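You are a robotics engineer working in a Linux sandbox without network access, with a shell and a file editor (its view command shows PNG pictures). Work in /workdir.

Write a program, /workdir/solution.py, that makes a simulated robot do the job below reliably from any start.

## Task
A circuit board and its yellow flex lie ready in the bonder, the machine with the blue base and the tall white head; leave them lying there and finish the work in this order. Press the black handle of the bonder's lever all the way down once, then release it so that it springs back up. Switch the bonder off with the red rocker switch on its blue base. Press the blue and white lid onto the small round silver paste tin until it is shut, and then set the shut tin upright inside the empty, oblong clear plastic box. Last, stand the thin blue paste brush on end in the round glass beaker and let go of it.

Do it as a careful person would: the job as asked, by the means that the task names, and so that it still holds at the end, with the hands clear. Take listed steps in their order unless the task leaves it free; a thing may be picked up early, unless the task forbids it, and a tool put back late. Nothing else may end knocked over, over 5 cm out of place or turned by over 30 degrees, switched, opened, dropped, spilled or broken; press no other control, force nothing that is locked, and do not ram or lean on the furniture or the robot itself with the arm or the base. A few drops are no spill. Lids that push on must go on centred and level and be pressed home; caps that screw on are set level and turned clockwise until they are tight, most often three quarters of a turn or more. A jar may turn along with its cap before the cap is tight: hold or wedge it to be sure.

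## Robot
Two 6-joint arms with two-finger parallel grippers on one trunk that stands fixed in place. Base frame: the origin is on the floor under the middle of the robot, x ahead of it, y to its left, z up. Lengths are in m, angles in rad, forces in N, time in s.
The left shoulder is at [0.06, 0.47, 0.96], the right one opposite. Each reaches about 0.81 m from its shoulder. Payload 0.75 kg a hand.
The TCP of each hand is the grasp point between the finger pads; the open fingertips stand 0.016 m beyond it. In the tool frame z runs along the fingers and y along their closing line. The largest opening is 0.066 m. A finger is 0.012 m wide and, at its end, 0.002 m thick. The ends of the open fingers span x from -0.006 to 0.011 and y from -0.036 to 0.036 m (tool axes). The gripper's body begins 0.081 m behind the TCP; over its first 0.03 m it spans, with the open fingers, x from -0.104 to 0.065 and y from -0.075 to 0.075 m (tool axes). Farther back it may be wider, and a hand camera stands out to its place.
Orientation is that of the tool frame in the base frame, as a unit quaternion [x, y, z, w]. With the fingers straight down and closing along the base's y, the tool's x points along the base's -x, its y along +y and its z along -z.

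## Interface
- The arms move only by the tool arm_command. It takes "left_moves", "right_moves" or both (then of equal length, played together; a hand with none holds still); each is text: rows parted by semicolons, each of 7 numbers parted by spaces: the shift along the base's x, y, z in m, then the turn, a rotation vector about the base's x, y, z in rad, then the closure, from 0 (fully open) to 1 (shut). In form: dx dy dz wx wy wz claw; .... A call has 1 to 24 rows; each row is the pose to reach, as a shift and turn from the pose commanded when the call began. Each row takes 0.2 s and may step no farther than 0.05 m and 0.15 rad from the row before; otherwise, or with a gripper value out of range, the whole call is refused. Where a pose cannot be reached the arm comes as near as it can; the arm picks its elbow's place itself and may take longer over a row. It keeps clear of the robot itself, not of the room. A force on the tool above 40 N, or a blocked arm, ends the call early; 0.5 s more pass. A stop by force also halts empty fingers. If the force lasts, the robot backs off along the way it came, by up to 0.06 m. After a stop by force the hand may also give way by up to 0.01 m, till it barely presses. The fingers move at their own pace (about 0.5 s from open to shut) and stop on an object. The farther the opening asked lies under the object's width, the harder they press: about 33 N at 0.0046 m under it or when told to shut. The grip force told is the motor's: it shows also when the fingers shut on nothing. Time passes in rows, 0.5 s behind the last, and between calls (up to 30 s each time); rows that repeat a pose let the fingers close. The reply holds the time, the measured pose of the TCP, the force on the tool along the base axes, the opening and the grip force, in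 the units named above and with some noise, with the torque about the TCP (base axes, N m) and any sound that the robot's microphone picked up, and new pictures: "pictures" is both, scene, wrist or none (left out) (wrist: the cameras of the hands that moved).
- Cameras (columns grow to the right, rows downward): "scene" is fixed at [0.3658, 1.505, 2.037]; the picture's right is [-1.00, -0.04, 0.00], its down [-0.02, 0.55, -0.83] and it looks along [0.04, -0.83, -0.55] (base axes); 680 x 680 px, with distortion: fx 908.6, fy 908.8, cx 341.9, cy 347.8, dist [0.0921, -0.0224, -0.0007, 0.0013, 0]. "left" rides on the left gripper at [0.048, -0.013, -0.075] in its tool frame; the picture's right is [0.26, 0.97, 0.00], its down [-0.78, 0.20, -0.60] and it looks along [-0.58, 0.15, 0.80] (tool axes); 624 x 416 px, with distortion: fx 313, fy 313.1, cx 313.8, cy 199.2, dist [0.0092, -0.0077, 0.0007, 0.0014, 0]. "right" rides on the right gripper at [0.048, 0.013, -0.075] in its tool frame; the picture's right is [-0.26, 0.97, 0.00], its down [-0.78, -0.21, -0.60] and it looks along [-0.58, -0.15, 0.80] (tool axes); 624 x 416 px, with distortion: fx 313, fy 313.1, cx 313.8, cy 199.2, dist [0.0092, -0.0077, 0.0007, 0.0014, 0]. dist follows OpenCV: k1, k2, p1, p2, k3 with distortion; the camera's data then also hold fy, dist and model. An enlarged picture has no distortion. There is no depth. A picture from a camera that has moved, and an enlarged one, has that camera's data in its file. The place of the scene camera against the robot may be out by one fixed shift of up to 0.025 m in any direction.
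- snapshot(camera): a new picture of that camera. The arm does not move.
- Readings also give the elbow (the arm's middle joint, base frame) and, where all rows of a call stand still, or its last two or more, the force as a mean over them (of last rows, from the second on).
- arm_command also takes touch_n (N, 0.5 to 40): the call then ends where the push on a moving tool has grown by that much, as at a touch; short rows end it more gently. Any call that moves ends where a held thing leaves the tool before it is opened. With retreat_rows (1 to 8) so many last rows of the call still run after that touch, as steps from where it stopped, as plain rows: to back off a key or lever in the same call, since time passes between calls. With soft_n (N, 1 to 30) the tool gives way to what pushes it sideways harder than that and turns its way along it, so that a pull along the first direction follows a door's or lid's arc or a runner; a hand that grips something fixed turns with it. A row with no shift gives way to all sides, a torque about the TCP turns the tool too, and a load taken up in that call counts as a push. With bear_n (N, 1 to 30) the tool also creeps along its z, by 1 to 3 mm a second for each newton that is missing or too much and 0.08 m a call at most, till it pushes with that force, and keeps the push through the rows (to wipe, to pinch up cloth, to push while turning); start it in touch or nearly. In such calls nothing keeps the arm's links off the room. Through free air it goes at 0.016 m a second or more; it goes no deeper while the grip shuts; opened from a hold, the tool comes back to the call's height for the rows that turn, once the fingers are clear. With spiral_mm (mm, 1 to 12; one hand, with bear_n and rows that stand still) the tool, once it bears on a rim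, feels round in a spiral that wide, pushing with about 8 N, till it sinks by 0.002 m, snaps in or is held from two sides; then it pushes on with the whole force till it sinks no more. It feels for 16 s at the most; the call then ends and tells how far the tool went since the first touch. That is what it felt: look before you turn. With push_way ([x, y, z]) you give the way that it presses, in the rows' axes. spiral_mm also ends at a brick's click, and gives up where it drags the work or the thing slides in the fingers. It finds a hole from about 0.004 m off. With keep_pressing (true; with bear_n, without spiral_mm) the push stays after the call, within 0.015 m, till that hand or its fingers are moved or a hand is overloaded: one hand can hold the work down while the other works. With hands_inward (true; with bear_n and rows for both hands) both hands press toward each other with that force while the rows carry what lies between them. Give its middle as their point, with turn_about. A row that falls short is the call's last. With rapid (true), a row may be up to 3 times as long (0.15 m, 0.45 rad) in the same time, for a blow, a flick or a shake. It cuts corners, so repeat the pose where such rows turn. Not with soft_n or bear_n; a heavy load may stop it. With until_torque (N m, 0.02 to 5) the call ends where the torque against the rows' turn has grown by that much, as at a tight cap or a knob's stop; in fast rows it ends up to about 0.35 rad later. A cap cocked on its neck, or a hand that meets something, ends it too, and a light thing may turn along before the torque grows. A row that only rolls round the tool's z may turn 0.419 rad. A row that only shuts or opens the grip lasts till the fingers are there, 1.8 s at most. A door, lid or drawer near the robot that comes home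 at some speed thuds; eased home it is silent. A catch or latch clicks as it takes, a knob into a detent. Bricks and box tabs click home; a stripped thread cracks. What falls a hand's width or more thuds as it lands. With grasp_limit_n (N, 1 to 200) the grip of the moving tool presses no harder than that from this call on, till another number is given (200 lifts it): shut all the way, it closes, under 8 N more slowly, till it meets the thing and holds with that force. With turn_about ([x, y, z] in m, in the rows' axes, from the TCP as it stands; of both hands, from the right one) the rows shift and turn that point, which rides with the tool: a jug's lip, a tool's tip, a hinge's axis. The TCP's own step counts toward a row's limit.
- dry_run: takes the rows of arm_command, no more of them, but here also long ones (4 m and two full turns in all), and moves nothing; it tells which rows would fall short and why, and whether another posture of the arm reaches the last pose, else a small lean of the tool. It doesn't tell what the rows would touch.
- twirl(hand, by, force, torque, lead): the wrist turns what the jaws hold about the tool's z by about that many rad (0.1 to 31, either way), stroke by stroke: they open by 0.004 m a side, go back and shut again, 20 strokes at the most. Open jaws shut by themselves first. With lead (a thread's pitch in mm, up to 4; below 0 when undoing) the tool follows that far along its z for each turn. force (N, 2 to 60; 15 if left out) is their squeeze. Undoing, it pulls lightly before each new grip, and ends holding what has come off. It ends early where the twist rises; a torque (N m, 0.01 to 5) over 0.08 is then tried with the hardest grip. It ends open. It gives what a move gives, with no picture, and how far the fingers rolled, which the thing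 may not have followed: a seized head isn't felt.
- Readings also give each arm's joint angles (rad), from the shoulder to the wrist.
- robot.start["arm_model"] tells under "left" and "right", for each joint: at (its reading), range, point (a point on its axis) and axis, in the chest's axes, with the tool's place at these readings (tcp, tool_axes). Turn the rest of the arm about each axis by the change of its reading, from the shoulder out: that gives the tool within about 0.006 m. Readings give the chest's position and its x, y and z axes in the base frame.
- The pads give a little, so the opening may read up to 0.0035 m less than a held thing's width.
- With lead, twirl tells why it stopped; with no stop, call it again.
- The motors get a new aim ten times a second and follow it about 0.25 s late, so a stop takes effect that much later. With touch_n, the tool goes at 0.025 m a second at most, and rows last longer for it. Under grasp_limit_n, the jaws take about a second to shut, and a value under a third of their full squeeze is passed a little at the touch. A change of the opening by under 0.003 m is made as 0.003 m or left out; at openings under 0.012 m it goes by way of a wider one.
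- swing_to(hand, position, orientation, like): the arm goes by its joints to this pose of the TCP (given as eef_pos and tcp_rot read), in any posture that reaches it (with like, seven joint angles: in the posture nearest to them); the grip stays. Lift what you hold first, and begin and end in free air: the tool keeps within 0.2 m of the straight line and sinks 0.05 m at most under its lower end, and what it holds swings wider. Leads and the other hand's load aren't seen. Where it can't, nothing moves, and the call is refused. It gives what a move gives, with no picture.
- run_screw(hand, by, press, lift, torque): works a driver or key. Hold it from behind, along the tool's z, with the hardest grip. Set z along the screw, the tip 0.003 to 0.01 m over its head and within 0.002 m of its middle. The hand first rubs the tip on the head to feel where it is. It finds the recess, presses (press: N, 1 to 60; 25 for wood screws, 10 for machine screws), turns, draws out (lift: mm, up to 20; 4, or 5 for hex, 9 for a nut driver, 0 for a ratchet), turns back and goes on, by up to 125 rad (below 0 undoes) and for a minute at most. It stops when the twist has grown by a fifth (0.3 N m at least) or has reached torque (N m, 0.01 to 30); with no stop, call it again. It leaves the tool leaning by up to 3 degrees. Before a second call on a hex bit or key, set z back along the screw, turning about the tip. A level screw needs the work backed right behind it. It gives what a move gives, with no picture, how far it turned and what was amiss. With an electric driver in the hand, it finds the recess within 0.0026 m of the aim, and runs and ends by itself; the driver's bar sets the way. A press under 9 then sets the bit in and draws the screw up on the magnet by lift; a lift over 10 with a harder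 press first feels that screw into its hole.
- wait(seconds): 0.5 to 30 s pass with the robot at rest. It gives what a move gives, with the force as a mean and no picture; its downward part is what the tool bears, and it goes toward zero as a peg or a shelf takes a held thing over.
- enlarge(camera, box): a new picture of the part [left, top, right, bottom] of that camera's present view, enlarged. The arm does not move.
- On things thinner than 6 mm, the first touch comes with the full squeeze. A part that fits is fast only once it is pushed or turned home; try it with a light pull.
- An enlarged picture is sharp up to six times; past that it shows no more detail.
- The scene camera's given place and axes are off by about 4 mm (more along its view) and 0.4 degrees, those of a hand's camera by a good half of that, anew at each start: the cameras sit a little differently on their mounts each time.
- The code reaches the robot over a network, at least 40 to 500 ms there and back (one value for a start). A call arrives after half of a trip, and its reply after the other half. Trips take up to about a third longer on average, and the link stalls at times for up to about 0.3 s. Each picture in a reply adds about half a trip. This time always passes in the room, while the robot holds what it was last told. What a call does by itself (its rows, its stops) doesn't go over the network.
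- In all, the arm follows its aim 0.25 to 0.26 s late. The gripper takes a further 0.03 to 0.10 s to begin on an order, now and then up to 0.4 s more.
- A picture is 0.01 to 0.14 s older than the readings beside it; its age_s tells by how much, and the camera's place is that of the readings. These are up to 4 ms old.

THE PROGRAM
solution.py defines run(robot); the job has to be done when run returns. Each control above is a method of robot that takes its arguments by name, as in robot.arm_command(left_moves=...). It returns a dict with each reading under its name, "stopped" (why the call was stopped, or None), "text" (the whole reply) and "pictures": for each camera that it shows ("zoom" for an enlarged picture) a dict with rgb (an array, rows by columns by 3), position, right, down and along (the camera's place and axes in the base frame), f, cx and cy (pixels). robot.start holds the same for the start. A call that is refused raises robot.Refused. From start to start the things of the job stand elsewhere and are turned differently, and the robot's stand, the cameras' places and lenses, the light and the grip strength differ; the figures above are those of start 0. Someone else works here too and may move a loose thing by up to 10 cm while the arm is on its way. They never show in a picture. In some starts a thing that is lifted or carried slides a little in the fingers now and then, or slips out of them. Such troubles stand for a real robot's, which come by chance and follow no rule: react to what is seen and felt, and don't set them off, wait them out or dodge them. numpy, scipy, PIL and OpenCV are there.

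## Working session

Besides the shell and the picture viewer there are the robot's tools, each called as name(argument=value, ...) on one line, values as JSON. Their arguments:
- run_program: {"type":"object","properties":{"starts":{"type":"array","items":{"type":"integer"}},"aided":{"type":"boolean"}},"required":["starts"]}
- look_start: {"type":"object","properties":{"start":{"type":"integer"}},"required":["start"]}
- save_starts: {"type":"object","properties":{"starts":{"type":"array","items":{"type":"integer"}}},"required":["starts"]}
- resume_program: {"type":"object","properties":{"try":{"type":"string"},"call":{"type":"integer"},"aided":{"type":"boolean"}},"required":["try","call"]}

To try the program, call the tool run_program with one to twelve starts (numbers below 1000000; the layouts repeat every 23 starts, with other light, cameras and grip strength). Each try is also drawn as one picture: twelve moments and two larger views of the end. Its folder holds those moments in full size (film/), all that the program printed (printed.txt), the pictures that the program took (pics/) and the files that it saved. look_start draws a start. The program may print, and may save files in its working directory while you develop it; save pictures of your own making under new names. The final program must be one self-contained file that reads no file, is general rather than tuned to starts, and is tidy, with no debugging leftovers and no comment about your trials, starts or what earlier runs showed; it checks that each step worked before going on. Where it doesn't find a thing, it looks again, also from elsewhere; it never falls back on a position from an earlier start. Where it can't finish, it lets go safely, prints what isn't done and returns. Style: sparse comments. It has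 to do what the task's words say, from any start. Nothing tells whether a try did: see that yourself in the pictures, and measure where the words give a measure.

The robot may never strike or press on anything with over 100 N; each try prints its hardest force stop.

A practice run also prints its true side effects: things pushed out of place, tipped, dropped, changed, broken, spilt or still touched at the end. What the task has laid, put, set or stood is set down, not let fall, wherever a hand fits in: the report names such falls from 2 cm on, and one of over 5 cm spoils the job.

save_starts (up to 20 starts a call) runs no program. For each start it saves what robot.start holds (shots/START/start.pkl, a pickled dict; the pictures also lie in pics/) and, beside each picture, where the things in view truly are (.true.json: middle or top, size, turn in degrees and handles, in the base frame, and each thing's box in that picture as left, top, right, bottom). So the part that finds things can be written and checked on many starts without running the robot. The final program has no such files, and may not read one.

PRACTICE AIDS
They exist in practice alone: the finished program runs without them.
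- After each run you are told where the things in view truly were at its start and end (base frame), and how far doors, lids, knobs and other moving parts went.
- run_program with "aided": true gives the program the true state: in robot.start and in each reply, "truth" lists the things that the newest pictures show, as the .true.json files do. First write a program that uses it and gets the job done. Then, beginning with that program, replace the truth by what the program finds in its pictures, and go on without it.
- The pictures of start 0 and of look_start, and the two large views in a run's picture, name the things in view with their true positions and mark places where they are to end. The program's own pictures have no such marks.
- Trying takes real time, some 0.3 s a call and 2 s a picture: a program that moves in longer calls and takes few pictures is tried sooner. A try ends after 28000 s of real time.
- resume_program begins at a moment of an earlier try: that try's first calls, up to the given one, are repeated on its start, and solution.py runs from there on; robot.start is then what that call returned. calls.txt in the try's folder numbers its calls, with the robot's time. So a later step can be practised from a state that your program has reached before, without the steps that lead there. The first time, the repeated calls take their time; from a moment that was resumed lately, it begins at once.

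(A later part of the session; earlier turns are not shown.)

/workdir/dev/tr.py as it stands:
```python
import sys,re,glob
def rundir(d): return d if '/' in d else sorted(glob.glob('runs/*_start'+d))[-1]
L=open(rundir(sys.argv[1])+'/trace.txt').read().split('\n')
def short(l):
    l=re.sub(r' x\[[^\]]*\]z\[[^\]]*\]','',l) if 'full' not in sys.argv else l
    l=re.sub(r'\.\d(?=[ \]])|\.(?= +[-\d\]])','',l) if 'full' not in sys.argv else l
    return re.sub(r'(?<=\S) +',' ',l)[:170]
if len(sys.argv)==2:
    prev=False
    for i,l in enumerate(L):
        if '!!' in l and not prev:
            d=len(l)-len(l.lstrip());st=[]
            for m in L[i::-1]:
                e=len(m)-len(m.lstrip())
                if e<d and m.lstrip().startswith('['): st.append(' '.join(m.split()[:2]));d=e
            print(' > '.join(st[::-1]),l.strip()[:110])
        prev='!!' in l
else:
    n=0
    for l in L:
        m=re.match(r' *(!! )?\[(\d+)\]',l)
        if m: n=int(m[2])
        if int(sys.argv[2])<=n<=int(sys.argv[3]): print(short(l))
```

```bash
cd /workdir; cat parts/70_job.py
```

```text
# ---------------------------------------------------------------- the job

BRUSH_LEAN = 0.4


class Job(Worker):
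    def __init__(self, robot):
        super().__init__(robot)
        self.lever_pressed = False
        self.marks_when_on = None
        self.tin_carried = self.tin_under_way = self.brush_carried = False

    def nearest(self, point):
        return min(self.hands, key=lambda hand: norm(point - hand.arm.shoulder))

    def see_handle(self, hand, toward):
        room, rest = self.room, self.room.on_bonder(HANDLE)
        points = room.on_bonder(HANDLE + list(itertools.product([0], (-0.06, 0, 0.06), (-0.02, 0.02))))
        for distance in (0.18, 0.24, 0.14):
            self.go(hand, room.viewpoint(hand, points, distance, (0.6, 0.9, 1.2), toward, facing=()))
            handle = fit_handle(hand.look(), rest, room.yaw)
            if handle is not None:
                return handle
        raise Trouble("the lever's handle is not seen in its raised place")

    def work_lever(self):
        room = self.room
        handle, sideways = room.on_bonder(HANDLE), heading(room.yaw + np.pi / 2)
        hand, lever = self.nearest(handle), handle - room.on_bonder(PIVOT)
        shapes, underside = room.obstacles(hand, ("handle", "other arm")), np.array([0.016, 0, -0.018])

        def pose(angle, axes):
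            """The shut fingers lie across the top of the handle."""
            top = handle - lever + rot(-sideways * angle) @ lever + HANDLE_RADIUS * Z
            return top - 0.01 * sideways - axes @ underside, axes

        def posture(angle):
            return hand.solve(*pose(angle, axes), False)

        axes = max((attitude(room.yaw + turn, np.pi / 2 - 0.2) for turn in np.arange(-3, 5) * 0.1),
                   key=lambda a: room.rate(hand, [pose(t, a) for t in np.linspace(-0.03, LEVER_TRAVEL, 9)], shapes, 0.0))
        top = pose(0, axes)[0]
        before = hand.solve(top + 0.02 * Z - 0.07 * axes[:, 2], axes, False)
        hand.grip(0.0)
        if not self.lever_pressed:
            handle = self.see_handle(hand, before)
            self.go(hand, before)
            above = pose(0, axes)[0] + 0.012 * Z
            hand.settle(above, axes, 0.003)
            try:
                hand.follow([posture(angle) for angle in np.arange(0, 0.85, 0.04)], free=False)
                ramp = zip(np.linspace(0.85, LEVER_TRAVEL, 20), np.linspace(1, 10, 20))
                hand.push([(posture(angle), force) for angle, force in ramp], underside)
                for force in (14, 18, 22, 26):
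                    height = hand.p[2]
                    hand.push([(posture(LEVER_TRAVEL), force)] * 3, underside)
                    if force > 14 and abs(hand.p[2] - height) < 0.001 and height < pose(LEVER_TRAVEL, axes)[0][2] + 0.01:
                        self.lever_pressed = True
                        break
                hand.push([(posture(LEVER_TRAVEL), force) for force in (12, 8, 4, 0)], underside)
            finally:
                hand.follow([posture(angle) for angle in np.arange(LEVER_TRAVEL, 0, -0.04)
                             if pose(angle, axes)[0][2] > hand.p[2]] + [hand.solve(above, axes, False), before], free=False)
        if not self.lever_pressed:
            raise Trouble("the lever did not come to its stop")
        self.see_handle(hand, before)

    def switch_off(self):
        room, hand = self.room, self.nearest(self.room.switch)
        face, tip = room.switch + 0.003 * Z, PAD + FINGERTIP * Z
        shapes = room.obstacles(hand, ("base", "other arm"))
        axes = max((attitude(room.yaw + turn, lean) for turn in (0, -0.3, 0.3) for lean in (0.15, 0.3, 0.45)),
                   key=lambda a: room.rate(hand, [(face - a @ (tip + back * Z), a) for back in (0, 0.04)], shapes) - 3 * a[2, 2])
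        over = face - axes @ (tip + 0.04 * Z)

        def read_marks():
            for back in (0, 0.02, 0.04):
                hand.settle(over - back * axes[:, 2], axes, 0.003)
                hand.grip(OPEN)
                marks = switch_marks(hand.look(face + circle(0.025)), face)
                if marks:
                    return marks[0], marks[1] - marks[0]
            raise Trouble("the marks on the switch are not to be seen")

        self.go(hand, room.posture(hand, over, axes))
        off, toward_on = read_marks()
        self.marks_when_on = self.marks_when_on or norm(toward_on)
        for inward in (0.001, -0.002, 0.004):
            p = off + inward * unit(toward_on) - axes @ tip
            hand.grip(0.0)
            hand.settle(p + 0.012 * Z, axes, 0.0015)
            hand.heard = ""
            hand.line(p - 0.004 * Z, axes, 0.004, free=False)
            hand.push([(hand.q, force) for force in (2, 4, 6, 8, 8, 8, 4, 0)], tip)
            hand.line(p + 0.015 * Z, axes, free=False)
            off, toward_on = read_marks()
            if "click" in hand.heard or norm(toward_on) > 1.1 * self.marks_when_on:
                return
        raise Trouble("the switch did not go over")

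    def shut_tin(self):
        room = self.room
        hand = self.fetch("lid", self.onto_tin)
        for hardest in (20, 25, 25):
            self.remeasure(hand)
            seat, frame = self.bring(hand, "tin", self.onto_tin)[-1]
            self.line_up(hand, seat + 0.011 * Z, frame, 0.0008)
            if self.press_home(hand, seat, frame, hardest):
                hand.relax()
                self.let_go(hand)
                del room.things["lid"]
                room.things["shut tin"] = room.things.pop("tin")
                room.loose = ["shut tin", "box", "brush", "beaker"]
                return
            hand.line(hand.p + 0.03 * Z, hand.axes, free=False)
            self.check_hold(hand)
        raise Trouble("the lid does not go home")

    def line_up(self, hand, place, frame, within):
        for _ in range(4):
            self.check_hold(hand)
            self.remeasure(hand)
            if norm((hand.held_pose[0] - place) * [1, 1, 0.3]) < within:
                return
            hand.settle(*tool_pose(hand.hold, place, frame), 0.8 * within)

    def press_home(self, hand, seat, frame, hardest):
        hand.heard = ""
        for _ in range(3):
            hand.line(*tool_pose(hand.hold, seat + 0.005 * Z, frame), 0.004, free=False)
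            miss = hand.held_pose[0] - seat
            if norm(miss[:2]) < 0.001 or miss[2] < 0.004:
                break
        q, middle = hand.q, (LID_HEIGHT * Z - hand.hold[0]) @ hand.hold[1]
        for force in range(5, hardest + 1, 5):
            if not hand.push([(q, force - 2.5), (q, force), (q, force)], middle):
                break
            if "snap" in hand.heard:
                force = 16
                hand.push([(q, force)] * 3, middle)
                break
        self.check_hold(hand)
        self.remeasure(hand)
        place, axes = hand.held_pose
        hand.push([(q, share * force) for share in (0.5, 0.25, 0.1)], middle)
        return "snap" in hand.heard or abs(place[2] - seat[2]) < 0.002 and norm(axes[:2, 2]) < 0.06

    def tin_in_box(self):
        (box, yaw), (tin, _) = self.room.things["box"], self.room.things["shut tin"]
        return np.all(np.abs((tin - box) @ rot(Z * yaw)) < np.r_[BOX_HALF - 0.015, 0.02])

    def box_tin(self):
        room = self.room
        if "lid" in room.loose:
            self.shut_tin()
        if self.tin_carried and not self.holder:
            self.find("box")
            self.find("shut tin")
            if self.tin_in_box() and not self.tin_under_way:
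                return
        self.tin_carried, self.tin_under_way = True, False
        hand = self.fetch("shut tin", self.into_box)
        self.tin_under_way = True
        self.remeasure(hand)
        left_behind = measure(hand.look(), "tin", np.r_[hand.held_pose[0][:2], room.height], 0.0, 0.25)
        if left_behind:
            room.things["tin"] = left_behind
            room.loose[:1] = "lid", "tin"
            hand.held, hand.hold = "lid", (hand.hold[0] - (SHUT_HEIGHT - LID_HEIGHT) * Z, hand.hold[1])
            raise Trouble("the lid has come off")
        over, floor = self.bring(hand, "box", self.into_box)
        self.line_up(hand, *over, 0.002)
        self.set_down(hand, floor, 0.085)
        self.tin_under_way = False
        self.inspect(hand, "shut tin")
        self.inspect(hand, "box")
        if not self.tin_in_box():
            raise Trouble("the tin is not in the box")

    def side_views(self, watcher, frame):
        """Views of what is over the beaker, across the brush's plane, each lined up on the beaker's rim."""
        room = self.room
        foot = room.things["beaker"][0]
        rim = foot + BEAKER_HEIGHT * Z
        points = np.vstack([foot + circle(0.05, 20), outline_of("beaker", foot)[::2],
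                            np.linspace(foot, foot + 0.29 * unit(Z + frame[:, 0]), 60)])
        for distance, slope in ((None, 0), (0.36, 0.5), (0.44, 0.7), (0.3, 0.3)):
            if distance:
                watcher.grip(OPEN)
                room.travel(watcher, room.viewpoint(watcher, points, distance, (0.1, 0.3, 0.5, 0.7, 0.9), None, OVER_ALL,
                                                    (slope * Z, 0.65 * frame[:, 1])))
            beaker = not watcher.parked and self.examine(watcher, "beaker", 0.5)
            if beaker:
                view = watcher.look(points)
                view.position += rim - view.on_plane(view.pixels(beaker[0] + BEAKER_HEIGHT * Z), rim, frame[:, 1])
                yield view

    def watch_brush(self, hand):
        """See with the other hand's camera that the beaker is there, and how the brush lies in the fingers."""
        self.check_hold(hand)
        place, frame = hand.held_pose
        pinch = hand.p + hand.axes @ (PAD + 0.01 * Z)
        for view in self.side_views(hand.other, frame):
            fit = fit_brush(view, place + BRUSH_RADIUS * frame[:, 2], frame[:, 0], frame[:, 1], 0.5)
            if fit and norm(np.cross(fit.place - pinch, fit.axes)) < 0.025:
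                frame = turn_onto(frame[:, 0], fit.axes) @ frame
                hand.hold = (hand.p - fit.place) @ frame + BRUSH_RADIUS * Z, frame.T @ hand.axes
                return
        raise Trouble("the brush and the beaker are not seen together")

    def brush_stands(self, view):
        """Whether the view shows the brush leaning on the beaker's rim from inside."""
        floor = self.room.things["beaker"][0] + BEAKER_FLOOR * Z
        for side in circle(1, 12):
            axis = unit(Z + 0.6 * side)
            middle = floor - (BEAKER_RADIUS - 0.008) * side + BRUSH_END * axis
            fit = fit_brush(view, middle, axis, unit(np.cross(axis, np.cross(axis, middle - view.position))))
            if fit and fit.in_view > 0.6 and norm(fit.place - middle) < 0.015:
                return True
        return False

    def stand_brush(self):
        room = self.room
        foot = self.find("beaker")[0]
        if self.brush_carried and not self.holder:
            room.things["brush"], room.standing = (foot, 0.0), True
            hand = self.nearest(foot)
            self.go(hand, room.viewpoint(hand, np.vstack([foot + circle(0.03), foot + 0.2 * Z + circle(0.09)]), 0.36,
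                                         above=OVER_ALL, facing=(0.4 * Z,)))
            room.standing = self.brush_stands(hand.look())
            if room.standing:
                return
            del room.things["brush"]
        hand = self.fetch("brush", self.into_beaker)
        self.carry(hand, self.way_to(hand, self.into_beaker))
        self.brush_carried = True
        for _ in range(4):
            self.watch_brush(hand)
            over, bottom = self.way_to(hand, self.into_beaker)
            if norm(hand.held_pose[0] - over[0]) > 0.03 or norm(rotvec(hand.held_pose[1] @ over[1].T)) > 0.25:
                self.carry(hand, [over])
                continue
            hand.settle(*tool_pose(hand.hold, *over), 0.003)
            hand.line(*tool_pose(hand.hold, *bottom), 0.008, free=False)
            self.watch_brush(hand)
            place, frame = hand.held_pose
            end = place + frame @ [-BRUSH_END, 0, BRUSH_RADIUS] - room.things["beaker"][0]
            if norm(end[:2]) < BEAKER_RADIUS and end[2] < BEAKER_FLOOR + 0.02:
                hand.line(hand.p - max(end[2] - BEAKER_FLOOR, 0.001) * Z, hand.axes, free=False)
                self.let_go(hand, 0.06)
                room.things["brush"], room.standing = room.things["beaker"], True
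                if any(map(self.brush_stands, self.side_views(hand.other, frame))):
                    return
                raise Trouble("the brush did not stay in the beaker")
            hand.line(*tool_pose(hand.hold, *over))
        raise Trouble("the brush does not go into the beaker")

    def onto_tin(self):
        return descents(self.room.things["tin"][0] + (SHUT_HEIGHT - LID_HEIGHT) * Z)

    def into_box(self):
        place, yaw = self.room.things["box"]
        yaws = [yaw + side * np.pi / 2 + turn for side in (-1, 1) for turn in (-0.2, 0, 0.2)]
        return descents(place + BOX_FLOOR * Z, yaws, BOX_HEIGHT + 0.015)

    def into_beaker(self):
        """The brush goes in bristles up, and ends all but leaning on the rim."""
        place, ways = self.room.things["beaker"][0], []
        back = BEAKER_RADIUS - 0.016 - (BEAKER_HEIGHT - BEAKER_FLOOR) * np.tan(BRUSH_LEAN)
        for yaw in np.copysign(np.arange(0.4, 1.5, 0.2), -place[1]):
            frame = rot(Z * yaw) @ rot(Y * (BRUSH_LEAN - np.pi / 2))
            ends = (place + (BEAKER_HEIGHT + 0.025) * Z - 0.005 * heading(yaw),
                    place + BEAKER_FLOOR * Z + back * heading(yaw))
            ways.append([(end + frame @ [BRUSH_END, 0, -BRUSH_RADIUS], frame) for end in ends])
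        return ways

    def recover(self):
        """Set down what is held, and lift the hands off the bench."""
        for hand in self.hands if self.room.switch is not None else ():
            self.check_hold(hand)
            if hand.held:
                self.put_aside(hand)
            if hand.p[2] < self.room.height + 0.04:
                hand.grip(min(hand.opening + 0.02, OPEN))
                hand.line(hand.p - 0.04 * hand.axes[:, 2], hand.axes, free=False)

    def put_aside(self, hand):
        lowest = (hand.p + hand.load[:, :3] @ hand.axes.T)[:, 2].min()
        if self.room.clearance(hand, hand.q, self.room.obstacles(hand), round(hand.opening, 2)) < 0.01:
            self.lift(hand, max(self.room.height + LIFT[hand.held] - lowest, 0.03))
        for ways in self.free_places(hand.held, hand.p):
            rating, way = self.best_way(hand, hand.held, hand.hold, ways)
            if rating > 0:
                self.carry(hand, way)
                self.set_down(hand, way[-1])
                return
        raise Trouble(f"there is no place to set the {hand.held} down")

    def withdraw(self, hand):
        if hand.held:
            hand.touch_down(hand.p, hand.axes, 50)
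            self.let_go(hand)
        self.park(hand)


def attempt(robot, action, times, between=None):
    for _ in range(times):
        try:
            action()
            return True
        except (Trouble, robot.Refused, LookupError, ValueError, cv2.error) as trouble:
            print(f"Trouble: {trouble}")
            if between:
                attempt(robot, between, 3)
    return False


def run(robot):
    job = Job(robot)
    steps = [("find the bonder", job.get_bearings), ("press and release the lever", job.work_lever),
             ("switch the bonder off", job.switch_off), ("shut the tin", job.shut_tin),
             ("set the tin in the box", job.box_tin), ("stand the brush in the beaker", job.stand_brush)]
    while steps and attempt(robot, steps[0][1], 5, job.recover):
        steps.pop(0)
    for hand in job.hands if job.room.switch is not None else ():
        attempt(robot, functools.partial(job.withdraw, hand), 3)
    print("Not done: " + "; ".join(label for label, _ in steps) if steps else "All steps are done.")
```

```bash
cd /workdir; cat parts/00_head.py parts/05_sizes.py parts/30_hand.py
```

```text
"""Work the bonder, shut and box the paste tin, and stand the brush in the beaker."""
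import collections
import functools
import itertools

import cv2
import numpy as np
from scipy import ndimage
from scipy.optimize import least_squares
from scipy.spatial.transform import Rotation

X, Y, Z = np.eye(3)
FINGERS_DOWN = np.diag([-1.0, 1.0, -1.0])


def unit(v):
    v = np.asarray(v, float)
    return v / np.linalg.norm(v, axis=-1, keepdims=True)


def norm(v):
    return np.linalg.norm(v, axis=-1)


def rot(vector):
    return cv2.Rodrigues(np.asarray(vector, float))[0]


def rotvec(matrix):
    return Rotation.from_matrix(matrix).as_rotvec()


def heading(angle):
    return np.array([np.cos(angle), np.sin(angle), 0.0])


def bearing(v):
    return np.arctan2(v[1], v[0])


def wrap(angle, period=2 * np.pi):
    return (angle + period / 2) % period - period / 2


def attitude(yaw, lean, roll=0.0):
    """Tool axes with the fingers leaning from straight down toward the heading yaw."""
    return rot(Z * yaw) @ rot(-Y * lean) @ FINGERS_DOWN @ rot(Z * roll)


def turn_onto(a, b):
    """The least turn that takes the direction a onto b."""
    axis = np.cross(a, b)
    return rot(axis * np.arctan2(norm(axis), a @ b) / max(norm(axis), 1e-12))


# ---------------------------------------------------------------- sizes of the things

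LID_RADIUS, LID_HEIGHT, LABEL_RADIUS = 0.028, 0.009, 0.02305
TIN_RADIUS, TIN_WALL, TIN_HEIGHT, SHUT_HEIGHT = 0.0249, 0.0013, 0.016, 0.0185
BOX_HALF, BOX_CORNER, BOX_HEIGHT, BOX_FLOOR = np.array([0.077, 0.0413]), 0.022, 0.06, 0.004
BEAKER_RADIUS, BEAKER_HEIGHT, BEAKER_FLOOR = 0.0343, 0.094, 0.006
BRUSH_END, BRUSH_FERRULE, BRUSH_BRISTLES, BRUSH_RADIUS = 0.1125, 0.052, 0.082, 0.0045

# The bonder's parts, from its switch: x toward its back, y to the left, z up.
SWITCH_HEIGHT, BASE_FRONT = 0.055, -0.03
HANDLE, HANDLE_RADIUS, HANDLE_HALF = np.array([-0.045, -0.288, 0.339]), 0.012, 0.0425
PIVOT, LEVER_TRAVEL = np.array([0.105, -0.258, 0.234]), np.radians(62)


def circle(radius, count=72):
    angles = (np.arange(count) + 0.01) * 2 * np.pi / count
    return radius * np.c_[np.cos(angles), np.sin(angles), np.zeros(count)]


def evenly(ring, count):
    ring = np.vstack([ring, ring[:1]])
    run = np.r_[0, np.cumsum(norm(np.diff(ring, axis=0)))]
    return np.array([np.interp(np.arange(count) * run[-1] / count, run, column) for column in ring.T]).T


def tangents_of(ring):
    return unit(np.roll(ring, -1, axis=0) - np.roll(ring, 1, axis=0))


# Each loose thing's outline, about its foot. The brush's x runs toward the bristles.
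HEIGHT = {"lid": LID_HEIGHT, "tin": TIN_HEIGHT, "shut tin": SHUT_HEIGHT,
          "box": BOX_HEIGHT, "beaker": BEAKER_HEIGHT, "brush": BRUSH_RADIUS}
OUTLINE = {"lid": circle(LABEL_RADIUS), "tin": circle(TIN_RADIUS), "shut tin": circle(LABEL_RADIUS),
           "box": evenly(circle(BOX_CORNER) + np.sign(circle(1)) * np.r_[BOX_HALF - BOX_CORNER, 0], 96),
           "beaker": circle(BEAKER_RADIUS), "brush": np.outer(np.linspace(-BRUSH_END, BRUSH_END, 45), X)}
LABELLED = ("lid", "shut tin")


def outline_of(name, place, yaw=0.0):
    return place + HEIGHT[name] * Z + OUTLINE[name] @ rot(Z * yaw).T


def body_of(name):
    """Balls (x, y, z, radius) that cover a thing that can be carried."""
    radius = BRUSH_RADIUS if name == "brush" else HEIGHT[name] / 2
    centres = (OUTLINE[name][::2] if name == "brush" else circle(LID_RADIUS - radius, 16)) + radius * Z
    return np.c_[centres, np.full(len(centres), radius)]


# ---------------------------------------------------------------- one arm and its camera

OPEN = 0.066
PAD = np.array([0.0045, 0.0, 0.0])
FINGER = np.array([[0.0203, 0.0237, -0.04], [0.0092, -0.0004, 0.0154],
                   [-0.0007, -0.0007, 0.0147], [-0.0194, 0.0042, -0.04]])
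KNUCKLE = np.array([[x, y, z] for x in (0.031, -0.025) for y in (0, 0.028) for z in (-0.036, -0.065)])
NO_LOAD = np.zeros((0, 4))
STIFFNESS = np.array([250.0, 145.0, 250.0, 80.0, 60.0, 15.0])


class Trouble(Exception):
    """A move or a step did not go as meant."""


def finger_parts(opening):
    return [(part + Y * opening / 2) * [1, side, 1] for part in (FINGER, KNUCKLE) for side in (-1, 1)]


class Hand:
    """An arm with its gripper and camera. Poses are true ones, as far as the calibration knows."""

    def __init__(self, robot, side):
        start = robot.start
        self.robot, self.side = robot, side
        self.told = Linkage(start["arm_model"][side], start["chest position"])
        self.arm = Linkage(start["arm_model"][side], start["chest position"])
        self.offsets = np.zeros(6)
        self.learnt_lag = np.zeros((2, 6))
        self.claw, self.heard, self.hitch = 0.0, "", None
        self.held, self.hold, self.other = None, None, None
        self.read(start)
        self.home = self.angles
        self.aim = self.told.pose(self.angles + 0.3 * self.lag(self.angles, np.zeros(6)))[:2]
        axes = Rotation.from_quat(start[side + "_tcp_rot"]).as_matrix()
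        picture = start["pictures"][side]
        self.told_lens = axes.T @ (picture["position"] - np.array(start[side + "_eef_pos"]))
        self.lens, self.lens_axes = self.told_lens, axes.T @ camera_axes(picture)

    @property
    def q(self):
        return self.angles + self.offsets

    @property
    def p(self):
        return self.arm.pose(self.q)[0]

    @property
    def axes(self):
        return self.arm.pose(self.q)[1]

    @property
    def parked(self):
        return np.abs(self.angles - self.home).max() < 0.1

    @property
    def held_pose(self):
        """Foot and axes of the held thing; hold is the tool's pose in that thing's frame."""
        frame = self.axes @ self.hold[1].T
        return self.p - frame @ self.hold[0], frame

    @property
    def load(self):
        if not self.held:
            return NO_LOAD
        body = body_of(self.held)
        return np.c_[(body[:, :3] - self.hold[0]) @ self.hold[1], body[:, 3]]

    def read(self, reply):
        angles = np.delete(reply[self.side + "_joint angles"], 2) * self.told.signs
        miss = reply[self.side + "_eef_pos"] - self.told.pose(angles)[0]
        jacobian = self.told.jacobian(angles)
        self.angles = angles + jacobian.T @ np.linalg.solve(jacobian @ jacobian.T + 1e-3 * np.eye(3), miss)
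        self.opening = reply[self.side + "_opening"]
        self.heard += reply.get("heard") or ""
        self.force = np.array(reply.get(self.side + "_mean force", reply[self.side + "_contact_force"]))

    def lag(self, angles, way):
        """How far the command must lie off a joint that rests (0) or moves either way (-1, 1)."""
        _, _, elbow, wrist = self.told.pose(angles)
        reach, forearm = norm((wrist - self.told.shoulder)[:2]), norm((wrist - elbow)[:2])
        sag = np.array([0, -0.034 * reach, -0.023 * forearm, 0, 0, 0])
        friction = np.array([0.002, 0.008 + 0.02 * reach, 0.009, 0.002, 0.003, 0.003])
        back, forth = self.learnt_lag
        return sag + way * friction + (back + forth) / 2 + way * (forth - back) / 2

    def send(self, path):
        """Command a list of joint readings, cut into rows. Tells whether it ran to its end."""
        poses = [self.aim]
        for angles in path:
            (p0, axes0), (p1, axes1) = poses[-1], self.told.pose(angles)[:2]
            turn = rotvec(axes1 @ axes0.T)
            count = int(max(norm(p1 - p0) / 0.048, norm(turn) / 0.145)) + 1
            poses += [(p0 + (p1 - p0) * k / count, rot(turn * k / count) @ axes0) for k in range(1, count + 1)]
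        for first in range(1, len(poses), 24):
            if not self.send_poses(poses[first:first + 24]):
                return False
        return True

    def send_poses(self, poses):
        rows = [np.r_[p - self.aim[0], rotvec(axes @ self.aim[1].T), self.claw] for p, axes in poses]
        text = ";".join(" ".join(f"{value:.6f}" for value in row) for row in rows)
        reply = self.robot.arm_command(**{self.side + "_moves": text})
        self.read(reply)
        self.aim = poses[-1]
        self.hitch = reply["stopped"] or ("a row fell short" if "out of reach" in reply["text"] else None)
        if self.hitch:
            self.learnt_lag = np.zeros((2, 6))
            torque = self.told.jacobian(self.angles, -HAND_LENGTH * Z).T @ self.force
            self.aim = self.told.pose(self.angles + self.lag(self.angles, np.zeros(6)) - torque / STIFFNESS)[:2]
        elif "leant on" in reply["text"]:
            self.hitch = "it leant on something"
        return not self.hitch

    def follow(self, path, free=True):
        """Move through joint angles, leading each joint by its friction, and come to rest."""
        last, way, commands = self.angles, np.zeros(6), []
        for angles in np.array(path) - self.offsets:
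            moved = np.abs(angles - last) > 0.001
            way, last = np.where(moved, np.sign(angles - last), way), np.where(moved, angles, last)
            commands.append(angles + self.lag(angles, way))
        if not self.send(commands + commands[-1:] * 2 + [angles + self.lag(angles, 0 * way)]):
            raise Trouble(f"{self.side} arm: {self.hitch}")
        if free:
            short = 0.6 * np.clip(angles - self.angles, -0.02, 0.02)
            shares = 0.3 + 0.7 * np.array([way < 0, way > 0])
            self.learnt_lag = np.clip(self.learnt_lag + shares * short, -0.06, 0.06)
            if norm(self.told.pose(angles)[0] - self.told.pose(self.angles)[0]) > 0.04:
                raise Trouble(f"the {self.side} arm is held back")

    def relax(self):
        """Take the strain off whatever the hand bears on."""
        self.follow([self.q], free=False)

    def solve(self, p, axes, near=True):
        q = self.arm.solve(p, axes, self.q if near else None)
        if q is None:
            raise Trouble(f"a pose is out of the {self.side} arm's reach")
        return q

    def line(self, p, axes, step=0.012, free=True):
        p0, axes0 = self.p, self.axes
        turn = rotvec(axes @ axes0.T)
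        count = int(max(norm(p - p0) / step, norm(turn) / 0.1)) + 1
        self.follow([self.solve(p0 + (p - p0) * t, rot(turn * t) @ axes0)
                     for t in np.arange(1, count + 1) / count], free)

    def settle(self, p, axes, within=0.001):
        learnt = self.learnt_lag
        for _ in range(7):
            if norm((self.p - p) * [1, 1, 0.5]) < within and norm(rotvec(self.axes @ axes.T)) < 0.015:
                return
            self.line(p, axes)
        if norm(self.p - p) > 0.003:
            self.learnt_lag = learnt
            self.relax()

    def touch_down(self, p, axes, steps=9):
        """Sink over p in short steps until something bears the hand."""
        for _ in range(steps):
            height = self.p[2]
            self.line(np.r_[p[:2], height - 0.006], axes, 0.004, free=False)
            if height - self.p[2] < 0.0015:
                break
        self.relax()

    def grip(self, opening):
        self.claw = float(np.clip(1 - opening / OPEN, 0, 1))
        if not self.send_poses([self.aim] * 3) and not self.send_poses([self.aim] * 3):
            raise Trouble(f"{self.side} fingers: {self.hitch}")

    def push(self, strains, point):
        """For each (posture, force) in turn, command the strain with which that point of the tool bears down."""
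        return self.send([q - self.offsets + self.lag(q - self.offsets, np.zeros(6))
                          - self.arm.jacobian(q, point)[2] * force / STIFFNESS for q, force in strains])

    def sight(self, picture=None, at_load=False):
        """The camera's view in the tool frame, with the fingers and the load masked."""
        view = View(picture or self.robot.start["pictures"][self.side], self.lens, self.lens_axes)
        margin = 0.0012 * view.scale(PAD)
        for part in finger_parts(self.opening):
            view.hide(part, margin)
        if self.held and not at_load:
            load = self.load
            view.hide(np.vstack([load[:, :3] + load[:, 3:] * way @ self.hold[1]
                                 for way in itertools.product((-0.8, 0.8), (-0.8, 0.8), (-1, 1))]), margin)
        return view

    def view(self, picture, angles, at_load=False):
        p, axes = self.arm.pose(angles + self.offsets)[:2]
        view = self.sight(picture, at_load)
        view.position, view.axes = p + axes @ self.lens, axes @ self.lens_axes
        return view

    def snapshot(self):
        return self.robot.snapshot(camera=self.side)["pictures"][self.side]

    def look(self, points=None, at_load=False):
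        """A new view, enlarged about the points if any are given."""
        if points is None:
            picture = self.snapshot()
        else:
            box = self.sight().frame((points - self.p) @ self.axes)
            picture = self.robot.enlarge(camera=self.side, box=box)["pictures"]["zoom"]
        view = self.view(picture, self.angles, at_load)
        for part in finger_parts(self.other.opening):
            corners = self.other.p + part @ self.other.axes.T
            if ((corners - view.position) @ view.axes[:, 2]).min() > 0.1:
                view.hide(corners, 0.005 * view.scale(corners[0]))
        return view

    def calibrate_lens(self, pictures):
        """Place the camera against the open fingers by their outline."""
        points, tangents = [], []
        for side in (-1, 1):
            corners = (FINGER + Y * OPEN / 2) * [1, side, 1]
            for a, b, span in zip(corners, corners[1:], ((0.35, 0.95, 20), (0.2, 0.8, 10), (0.05, 0.8, 20))):
                points += [a + t * (b - a) for t in np.linspace(*span)]
                tangents += [side * unit(b - a)] * span[2]
        points, tangents, shifts = np.array(points), np.array(tangents), []
        for picture in pictures:
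            view = View(picture, self.told_lens, self.lens_axes)
            x, confirmed, _ = fit_outline(
                view, -np.sqrt(blur(view.rgb[..., 1], 0.7) + 25), lambda y: (points @ rot(y[3:]).T + y[:3], tangents),
                np.zeros(6), np.repeat([0.002, 0.003], 3), (22, 9, 4), 0.4)
            if confirmed > 0.75:
                shifts.append(x[:3] + np.cross(x[3:], FINGERTIP * Z))
        if shifts:
            self.lens = self.told_lens - np.median(shifts, axis=0)

    def calibrate_joints(self, pictures, angles):
        """Find the joints' reading offsets from how the room moves between the pictures."""
        first, second, first_rays, second_rays = matched_rays(list(map(self.view, pictures, angles)))
        spread = np.r_[0.001, 0.008, 0.012, 0.05, 0.05, 0.05, np.full(angles.size, 0.0008)]

        def residuals(x, slack):
            poses = [self.told.pose(a) for a in angles + x[:6] + x[6:].reshape(-1, 6)]
            places = np.array([p + axes @ self.lens for p, axes, _, _ in poses])
            turns = np.array([axes @ self.lens_axes for _, axes, _, _ in poses])
            a = np.einsum("nij,nj->ni", turns[first], first_rays)
            b = np.einsum("nij,nj->ni", turns[second], second_rays)
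            base = places[second] - places[first]
            na, nb = np.cross(base, a), np.cross(base, b)
            miss = np.sum(na * b, axis=1) / np.hypot(norm(na), norm(nb)) / slack
            return np.r_[np.sign(miss) * np.sqrt(np.log1p(miss ** 2)), x / spread]

        x = np.zeros(len(spread))
        for slack in (0.02, 0.005, 0.0015):
            x = least_squares(residuals, x, args=(slack,), x_scale=spread, max_nfev=12).x
        self.offsets = x[:6]
        drift = self.told.pose(self.home + self.offsets)[0] - self.told.pose(self.home)[0]
        self.arm.shoulder = self.told.shoulder - drift


def matched_rays(views):
    """Pairs of rays (camera axes) on which two of the views see the same feature."""
    sift, matcher, features = cv2.SIFT_create(600, contrastThreshold=0.015), cv2.BFMatcher(), []
    for view in views:
        mask = cv2.erode(view.free.astype(np.uint8), np.ones((11, 11), np.uint8))
        keys, marks = sift.detectAndCompute(view.rgb.mean(axis=2).astype(np.uint8), mask)
        sharp = [i for i, key in enumerate(keys) if key.size < 12]
        pixels = np.array([keys[i].pt for i in sharp]).reshape(-1, 2) - 0.25
        features.append((view.rays(pixels) @ view.axes, marks[sharp] if len(sharp) > 8 else None))
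    pairs = []
    for i, j in itertools.combinations(range(len(views)), 2):
        (rays_i, marks_i), (rays_j, marks_j) = features[i], features[j]
        if marks_i is None or marks_j is None or norm(views[i].position - views[j].position) < 0.02:
            continue
        base = unit(views[j].position - views[i].position)
        for best, other in matcher.knnMatch(marks_i, marks_j, k=2):
            a, b = rays_i[best.queryIdx], rays_j[best.trainIdx]
            if best.distance < 0.7 * other.distance and abs(
                    np.linalg.det([base, views[i].axes @ a, views[j].axes @ b])) < 0.1:
                pairs.append((i, j, a, b))
    if len(pairs) < 30:
        raise Trouble("a hand camera sees too little to be calibrated")
    return map(np.array, zip(*pairs))
```

```bash
cd /workdir; python3 dev/tr.py 248 120 200 | cut -c1-170 | head -70; ls runs | tail -30; cat dev/trace.py
```

```text
   [121] survey .
    -> (shut tin brush)
   [121] inspect left shut tin 0.200
    [121] examine left shut tin 0.200
     -> ([389 71 848] -0.009)
    -> ([389 71 848] -0.009)
   [123] inspect left shut tin 0.200
    [123] examine left shut tin 0.200
     -> ([390 71 848] -0.009)
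    -> ([390 71 848] -0.009)
   [126] inspect left shut tin 0.200
    [126] examine left shut tin 0.200
     -> ([390 71 848] -0.009)
    -> ([390 71 848] -0.009)
   [128] inspect left shut tin 0.200
    [128] examine left shut tin 0.200
     -> ([390 71 848] -0.009)
    -> ([390 71 848] -0.009)
   [130] lift left 0.070
    -> None held ([388 72 913]) hold [ 5 0 20] 0.0542 click
   -> None held ([388 72 913]) hold [ 5 0 20] 0.0542 click
  -> left
 [131] remeasure left
  -> None held ([389 73 913]) hold [ 5 -0 20] 0.0542 click
 [133] bring left box .
  [133] carry left (([390 332 911]) ([390 332 836]))
   [133] travel left q-0.41,0.09,1.89,-0.00,1.16,0.51
    -> None held ([393 332 913]) hold [ 5 -0 20] 0.0542 click
   -> None held ([393 332 913]) hold [ 5 -0 20] 0.0542 click
  [134] still_there left box 0.150 0.025
   [134] inspect left box 0.150
    [134] examine left box 0.150
     -> ([394 313 846] 0.645) held ([393 332 913]) hold [ 5 -0 20] 0.0542 click
    -> ([394 313 846] 0.645) held ([393 332 913]) hold [ 5 -0 20] 0.0542 click
   -> True held ([393 332 913]) hold [ 5 -0 20] 0.0542 click
  -> (([394 313 925]) ([394 313 850])) held ([393 332 913]) hold [ 5 -0 20] 0.0542 click
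 [135] line_up left [394 313 925] 0.002
  [135] remeasure left
   -> None held ([393 332 913]) hold [ 5 -0 20] 0.0542 click
  [138] remeasure left
   -> None held ([392 313 926 ]) hold [ 5 -0 20] 0.0542 click
  -> None held ([392 313 926 ]) hold [ 5 -0 20] 0.0542 click
 [139] set_down left ([394 313 850]) 0.085
  [144] let_go left 0.085
   [144] forget_load left
 [146] inspect left shut tin
  [146] examine left shut tin 0.300
   -> ([395 312 853] -0.930)
  -> ([395 312 853] -0.930)
 [147] inspect left box
  [147] examine left box 0.300
   -> ([393 312 847] 0.647)
  -> ([393 312 847] 0.647)
 [148] tin_in_box
  -> True
[148] stand_brush
 [148] find beaker
  [148] travel left q0.00,-0.33,1.58,-0.02,1.92,-0.02
  [149] travel right q0.57,-0.19,1.74,0.13,1.37,-0.54
  [151] survey . beaker
   -> (shut tin brush beaker)
  [151] inspect right beaker
   [151] examine right beaker 0.300
    -> ([ 384 -202 848] -0.009)
   -> ([ 384 -202 848] -0.009)
  -> ([ 384 -202 848] -0.009)
 [152] fetch brush .
  [152] find_missing
  [152] find brush
   [152] travel right q0.66,0.19,1.67,0.48,1.05,-1.18
015_start94
015_start95
015_start96
015_start97
015_start98
015_start99
016_start230
016_start231
016_start232
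016_start233
016_start234
016_start235
016_start242
016_start243
016_start244
016_start245
016_start251
016_start252
019_start236
019_start237
019_start238
019_start239
019_start240
019_start241
019_start246
019_start247
019_start248
019_start249
019_start250
019_start257


def _trace():
    import time
    out = open('trace.txt', 'w'); depth = [0]
    np.set_printoptions(precision=1, suppress=True, linewidth=200)
    def fmt(v):
        if isinstance(v, Hand): return v.side
        if isinstance(v, np.ndarray): return str(v * 1000) if v.shape == (3,) else ('q' + ','.join('%.2f' % x for x in v) if v.shape == (6,) else 'x' + str(v[:, 0] * 100) + 'z' + str(v[:, 2] * 100) if v.shape == (3, 3) else '.')
        if isinstance(v, (tuple, list)): return '(' + ' '.join(map(fmt, v[:5])) + ')'
        if isinstance(v, (float, np.floating)): return '%.3f' % v
        if isinstance(v, (str, bool, int, np.bool_)) or v is None: return str(v)
        return '.'
    def wrap_(cls, name):
        f = getattr(cls, name)
        def g(self, *a, **k):
            print(' ' * depth[0] + f'[{_rec[0].n}] {name}', *map(fmt, a), file=out, flush=True); depth[0] += 1
            try:
                r = f(self, *a, **k)
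                h = a[0] if a and isinstance(a[0], Hand) and a[0].held else None
                if r is not None or h: print(' ' * depth[0] + f'-> {fmt(r)}', *(('held', fmt(h.held_pose), 'hold', fmt(h.hold[0]), h.opening, h.heard) if h else ()), file=out, flush=True)
                return r
            except Exception as e:
                print(' ' * depth[0] + f'!! [{_rec[0].n}] {e!r}', file=out, flush=True); raise
            finally: depth[0] -= 1
        setattr(cls, name, g)
    quiet = ('other', 'nearest', 'best_way', 'workable', 'guesses', 'free_places', 'onto_tin', 'into_box', 'into_beaker', 'check_hold', 'park', 'go', 'scene', 'way_to')
    for cls in (Worker, Job):
        for name, f in list(vars(cls).items()):
            if callable(f) and name[0] != '_' and name not in quiet: wrap_(cls, name)
    wrap_(Room, 'survey'); wrap_(Room, 'travel')
    look = Hand.look
    def look2(self, *a, **k):
        v = look(self, *a, **k); _rec[0].note(view=self.side, position=v.position, axes=v.axes, free=np.packbits(v.free > 0), things=dict(_rec[1].room.things), switch=_rec[1].room.switch,
            yaw=_rec[1].room.yaw, hands=[{k: x for k, x in vars(h).items() if k not in ('robot', 'told', 'arm', 'other')} | {'shoulder': h.arm.shoulder} for h in _rec[1].hands]); return v
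    Hand.look = look2
    init = Job.__init__
    def init2(self, robot): init(self, robot); _rec.append(self)
    Job.__init__ = init2


_rec, _run = [], run


def run(robot):
    _rec.append(Recorder(robot)); _trace(); _run(_rec[0])
```

```bash
cd /workdir; cat parts/50_room.py parts/20_kin.py
```

```text
# ---------------------------------------------------------------- free space

ESCAPES = ((0.05, 0.0), (0.05, 0.03), (0.11, 0.0), (0.11, 0.04), (0.03, 0.09), (0.1, 0.12), (0.17, 0.1))


class Room:
    """What is known of the bench, and moves that keep clear of it."""

    def __init__(self, hands):
        self.hands = hands
        self.switch, self.yaw = None, 0.0
        self.things = {}
        self.standing = False
        self.loose = ["lid", "tin", "box", "brush", "beaker"]

    @property
    def height(self):
        return self.switch[2] - SWITCH_HEIGHT

    def on_bonder(self, point):
        return self.switch + np.asarray(point) @ rot(Z * self.yaw).T

    def chart(self, views):
        """Put each loose thing where most of the views confirm it."""
        self.things = {}
        for name in self.loose:
            guesses = [(view, place, yaw) for view in views for place, yaw in candidates(view, name, self)[:2]
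                       if all(norm(place - taken) > 0.035 for taken, _ in self.things.values())]
            sightings = list(filter(None, (measure(view, name, place, yaw, 0.7) for view, place, yaw in guesses)))
            support = [sum(found is not None and norm(found[0] - place) < 0.015
                           for found in (measure(view, name, place, yaw) for view in views)) for place, yaw in sightings]
            if max(support, default=0) > 1:
                self.things[name] = sightings[np.argmax(support)]

    def survey(self, view, sought=None):
        """Note where the view shows the loose things now, and tell which it shows."""
        seen = []
        for name in self.loose:
            known = self.things.get(name)
            if not (known or name == sought) or name == "brush" and self.standing:
                continue
            found = known and measure(view, name, *known, 0.5 if name == sought else 0.4)
            for place, yaw in () if found else candidates(view, name, self):
                if not known or norm(place - known[0]) < 0.15:
                    found = found or measure(view, name, place, yaw, 0.7)
            if found:
                self.things[name] = found
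                seen.append(name)
        return seen

    def obstacles(self, hand, without=()):
        def fixed(low, high):
            return block(self.on_bonder(np.add(low, high) / 2), self.yaw, np.subtract(high, low) / 2)

        knob = HANDLE + Y * (PIVOT - HANDLE)
        shapes = {
            "base": [fixed((BASE_FRONT, -0.43, -0.06), (0.25, 0.05, 0.0))],
            "handle": [rod(self.on_bonder(HANDLE - 0.04 * Y), self.on_bonder(knob), HANDLE_RADIUS + 0.002)],
            "machines": [rod(self.on_bonder(knob), self.on_bonder(PIVOT), 0.008),
                         fixed((0.035, -0.43, -0.06), (0.25, 0.05, 0.015)),
                         fixed((0.038, -0.25, 0.18), (0.25, -0.13, 0.305)),
                         fixed((0.065, -0.27, 0.0), (0.25, -0.14, 0.26)),
                         fixed((0.0, -0.9, -0.06), (0.25, -0.43, -0.005)),
                         fixed((-0.025, -1.3, -0.06), (0.25, -0.9, 0.03)),
                         fixed((0.12, -0.9, -0.06), (0.25, -0.43, 0.16)),
                         fixed((0.01, 0.1, -0.06), (0.25, 0.32, 0.36)),
                         fixed((0.1, -1.4, 0.42), (0.4, 0.4, 0.7))],
            "stand": [block(hand.told.shoulder * [0, 0, 1] - 0.25 * Z, 0, np.array([0.2, 0.65, 0.125]))]}
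        for name, (place, yaw) in self.things.items():
            if name == "brush" and self.standing:
                shapes[name] = [rod(place + 0.04 * Z, place + 0.2 * Z + side, 0.015) for side in circle(0.085, 10)]
            elif name == "brush":
                shapes[name] = [rod(*outline_of(name, place, yaw)[[0, -1]], BRUSH_RADIUS)]
            elif name == "box":
                shapes[name] = [tub(place, yaw, BOX_HALF, BOX_CORNER, 0.004, BOX_HEIGHT)]
            elif name == "beaker":
                shapes[name] = [tub(place, yaw, BEAKER_RADIUS, BEAKER_RADIUS, 0.005, BEAKER_HEIGHT)]
            else:
                shapes[name] = [post(place, LID_RADIUS, HEIGHT[name])]
        for other in self.hands:
            shapes["stand"].append(post(other.arm.shoulder, 0.06, 0.03))
            if other is not hand:
                p, axes, elbow, wrist = other.arm.pose(other.q)
                shapes["other arm"] = [rod(other.arm.shoulder, elbow, 0.06), rod(elbow, wrist, 0.06), rod(wrist, p, 0.07),
                                       rod(wrist, p + axes @ [-0.1, 0, -0.11], 0.05)]
        return [shape for name, group in shapes.items() if name not in without for shape in group]

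    def clearance(self, hand, q, shapes, opening=OPEN, working=False):
        """Least gap between the arm and the shapes. At work the fingertips and the load may be on the bench."""
        p, axes, elbow, wrist = hand.arm.pose(q)
        balls = np.vstack([hand_balls(opening, hand.told_lens[1]), NO_LOAD if working else hand.load])
        points = np.vstack([np.linspace(elbow, wrist, 8), p + balls[:, :3] @ axes.T])
        radii = np.r_[np.full(8, 0.045), balls[:, 3]]
        over_bench = points[:, 2] - radii - self.height
        fingers = np.r_[np.zeros(8, bool), balls[:, 2] > -0.03]
        bracket = np.r_[np.zeros(8, bool), balls[:, 0] < -0.06] & ~fingers
        gaps = [(over_bench[~fingers] if working else over_bench).min(),
                2 * (rod(elbow, wrist, 0.022)(points[bracket]) - radii[bracket]).min(),
                (rod(hand.arm.shoulder, elbow, 0.04)(points[8:]) - radii[8:]).min()]
        return min(gaps + [(shape(points) - radii).min() for shape in shapes])

    def posture(self, hand, p, axes, reserve=0.5, bend=0.43):
        """Joint angles for a pose that stay off the limits, the full stretch and the straight wrist."""
        q = hand.arm.solve(p, axes)
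        if q is None:
            return None
        angles = q - hand.offsets
        play = min((angles - hand.arm.low).min(), (hand.arm.high - angles).min())
        return q if q[2] - ELBOW_OFFSET > bend and min(q[4] / 0.3, play / 0.12) > reserve else None

    def route(self, hand, goal, without=()):
        shapes, start = self.obstacles(hand, without), hand.q
        opening = round(hand.opening, 2)

        def gap(q):
            return self.clearance(hand, q, shapes, opening)

        ends = [(hand.arm.pose(q)[0], gap(q) - 0.003) for q in (start, goal)]

        def clear(a, b):
            for q in np.linspace(a, b, int(np.abs((b - a) * [3, 3, 2, 1, 1, 1]).max() / 0.1) + 2):
                p = hand.arm.pose(q)[0]
                if gap(q) < min(margin, *(least + 4 * margin * norm(p - end) for end, least in ends)):
                    return False
            return True

        def escapes(q):
            p, axes = hand.arm.pose(q)[:2]
            found = [self.posture(hand, p + up * Z - back * heading(q[0]), axes) for up, back in ESCAPES]
            found += [np.r_[q[0], -0.3, 1.75, wrist] for wrist in (q[3:], (0, 1.5, q[5]), (0, 1.5, 0))]
            return [q] + [via for via in found if via is not None and clear(q, via)]

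        for margin in (0.03, 0.015, 0.005):
            if clear(start, goal):
                return [start, goal]
            ways = [[start, a, b, goal] for a, b in itertools.product(escapes(start), escapes(goal))]
            for way in sorted(ways, key=lambda w: norm(np.diff(w, axis=0)).sum()):
                if clear(way[1], way[2]):
                    return way
        raise Trouble(f"the {hand.side} arm finds no clear way")

    def travel(self, hand, goal, without=()):
        way, path = self.route(hand, goal, without), []
        for a, b in zip(way, way[1:]):
            poses = [hand.arm.pose(q) for q in np.linspace(a, b, 9)]
            rows = max(max(norm(t[0] - s[0]) / 0.032, norm(rotvec(t[1] @ s[1].T)) / 0.125)
                       for s, t in zip(poses, poses[1:]))
            path += list(np.linspace(a, b, int(max(8 * rows, np.abs(b - a).max() / 0.15)) + 2)[1:]) + [b]
        hand.follow(path)

    def rate(self, hand, poses, shapes, opening=OPEN):
        """How well the arm can work at all of the poses; below 0 it can't. A plan keeps more in reserve."""
        worst = np.inf
        for p, axes in poses:
            q = self.posture(hand, p, axes, *((0.55, 0.24) if hand.held else (1, 0.44)))
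            gap = -1 if q is None else self.clearance(hand, q, shapes, opening, working=True)
            if gap < (-0.003 if hand.held else 0.003):
                return -1
            bend = q[2] - ELBOW_OFFSET
            worst = min(worst, min(gap / 0.025, 1) + min(bend, 0.8) + 2 * min(bend - 0.6, 0) + 0.4 * min(q[4], 0.7)
                        + 0.05 * (6 - abs(q[3]) - abs(q[5])))
        return worst

    def viewpoint(self, hand, points, distance, leans=(0.0, 0.25, 0.5), toward=None, above=0.0, facing=(0.7 * Z,)):
        """A posture near the present one from which the hand's camera sees the points from about that far.

        The line of sight should have at least as long a part along each facing vector as that is long.
        """
        sight, shapes, middle = hand.sight(), self.obstacles(hand), points.mean(axis=0)
        spots = np.array(list(itertools.product((0.2, 0.35, 0.5, 0.65, 0.8), (0.1, 0.2, 0.3, 0.5, 0.7)))) * sight.size
        offsets = np.vstack([sight.position + sight.rays(spots) * distance * k for k in (1, 1.25, 1.6)])
        radial, options = bearing(middle - hand.arm.shoulder), []
        toward = hand.q if toward is None else toward
        for axes in [hand.arm.pose(toward)[1]] + [attitude(radial + turn, lean) for lean in leans
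                                                  for turn in np.arange(-4, 5) * 0.4]:
            places = middle - offsets @ axes.T
            shares = sight.shows((points - places[:, None]) @ axes).mean(axis=1)
            for p, ray, share in zip(places, (offsets - sight.position) @ axes.T, shares):
                q = self.posture(hand, p, axes, 1) if share > max(0.4, shares.max() - 0.25) else None
                if q is not None and p[2] > self.height + above:
                    askew = sum(max(norm(way) - abs(unit(way) @ unit(ray)), 0) for way in facing)
                    options.append((3 * (1 - share) + 0.5 * norm(ray) / distance + 5 * askew
                                    + 0.3 * norm((q - toward) * [2, 2, 1, 1, 1, 1]), q))
        for _, q in sorted(options, key=lambda option: option[0]):
            if self.clearance(hand, q, shapes, round(hand.opening, 2)) > min(0.035, distance / 8):
                return q
        raise Trouble(f"the {hand.side} camera finds no place to look from")


# ---------------------------------------------------------------- arm geometry

UPPER_ARM, FOREARM, HAND_LENGTH, ELBOW_OFFSET, FINGERTIP = 0.3059, 0.3, 0.1997, 0.196, 0.016


@functools.cache
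def hand_balls(opening, camera_y):
    """Balls (x, y, z, radius) in the tool frame that cover the hand; the fingertips come last."""
    balls = [(0.054, camera_y * 1.1, -0.083, 0.015), (0, 0, -0.125, 0.036), (0, 0, -0.16, 0.036)]
    balls += [(x, y, z, 0.022) for x, z in ((-0.05, -0.12), (-0.075, -0.12), (-0.1, -0.112))
              for y in (-0.014, 0.014)]
    balls += [(x, y, -0.088, 0.017) for x in (-0.02, 0.0, 0.02) for y in (-0.025, 0, 0.025)]
    for side in (-1, 1):
        balls += [(x, side * y, -0.088, 0.015) for x in (-0.012, 0.012) for y in (0.045, 0.064)]
        for z, spread, radius in ((-0.008, 0.008, 0.006), (-0.022, 0.01, 0.009),
                                  (-0.038, 0.012, 0.013), (-0.058, 0.012, 0.02)):
            balls += [(0.003 + x, side * (opening / 2 + radius), z, radius) for x in (-spread, spread)]
    return np.array(balls + [(0.0045, side * (opening / 2 + 0.002), 0.009, 0.006) for side in (-1, 1)])


class Linkage:
    """Kinematics of one arm: base yaw, shoulder, elbow, forearm roll, wrist pitch, wrist roll."""

    def __init__(self, model, chest):
        self.shoulder = np.array(chest) + model["point"][1]
        self.low, self.high = np.delete(np.array(model["range"]), 2, axis=0).T
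        mirror = np.sign(model["axis"][0][2])
        self.signs = np.array([mirror, 1, 1, mirror, 1, mirror])

    def solve(self, p, axes, near=None):
        """Joint angles for a tool pose, or None where it is out of reach."""
        wrist = p - HAND_LENGTH * axes[:, 2]
        d = wrist - self.shoulder
        span = norm(d)
        if not 0.12 < span < UPPER_ARM + FOREARM - 0.003:
            return None
        yaw = bearing(d)
        upper = np.arccos(d[2] / span) - np.arccos(
            (UPPER_ARM ** 2 + span ** 2 - FOREARM ** 2) / (2 * UPPER_ARM * span))
        bend = np.arccos((span ** 2 - UPPER_ARM ** 2 - FOREARM ** 2) / (2 * UPPER_ARM * FOREARM))
        m = (rot(Z * yaw) @ rot(Y * (upper + bend))).T @ axes
        q = np.array([yaw, upper - ELBOW_OFFSET, bend + ELBOW_OFFSET, np.arctan2(m[1, 2], m[0, 2]),
                      np.arccos(np.clip(m[2, 2], -1, 1)), np.arctan2(m[2, 1], -m[2, 0])])
        if near is not None:
            flipped = q * [1, 1, 1, 1, -1, 1] + [0, 0, 0, np.pi, 0, np.pi]
            q = near + min(wrap(q - near), wrap(flipped - near), key=norm)
        if np.any(q < self.low + 0.03) or np.any(q > self.high - 0.03):
            return None
        return q

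    def pose(self, q):
        """Tool position and axes, elbow and wrist at the joint angles q."""
        upper = q[1] + ELBOW_OFFSET
        elbow = self.shoulder + UPPER_ARM * (np.sin(upper) * heading(q[0]) + np.cos(upper) * Z)
        forearm = rot(Z * q[0]) @ rot(Y * (q[1] + q[2]))
        wrist = elbow + FOREARM * forearm[:, 2]
        axes = forearm @ rot(Z * q[3]) @ rot(Y * q[4]) @ rot(Z * q[5])
        return wrist + HAND_LENGTH * axes[:, 2], axes, elbow, wrist

    def jacobian(self, q, point=(0, 0, 0)):
        """Shift of a point of the tool for a turn of each joint."""
        places = [p + axes @ point for p, axes, _, _ in map(self.pose, [q, *(q + 1e-5 * np.eye(6))])]
        return (np.array(places[1:]) - places[0]).T / 1e-5


def block(centre, yaw, half):
    axes = rot(Z * yaw)

    def distance(points):
        d = np.abs((points - centre) @ axes) - half
        return norm(np.maximum(d, 0)) + np.minimum(d.max(axis=1), 0)
    return distance


def rod(a, b, radius):
    def distance(points):
        t = np.clip((points - a) @ (b - a) / ((b - a) @ (b - a)), 0, 1)
        return norm(points - a - t[:, None] * (b - a)) - radius
    return distance


def post(foot, radius, height):
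    return tub(foot, 0.0, np.zeros(2), 0.0, radius, height)


def tub(foot, yaw, half, corner, wall, height):
    """Upright walls that stand on a rectangle with round corners."""
    axes = rot(Z * yaw)

    def distance(points):
        flat = np.abs((points - foot) @ axes)[:, :2] - half + corner
        outside = norm(np.maximum(flat, 0)) + np.minimum(flat.max(axis=1), 0) - corner
        d = np.c_[np.abs(outside) - wall, points[:, 2] - foot[2] - height]
        return norm(np.maximum(d, 0)) + np.minimum(d.max(axis=1), 0)
    return distance
```

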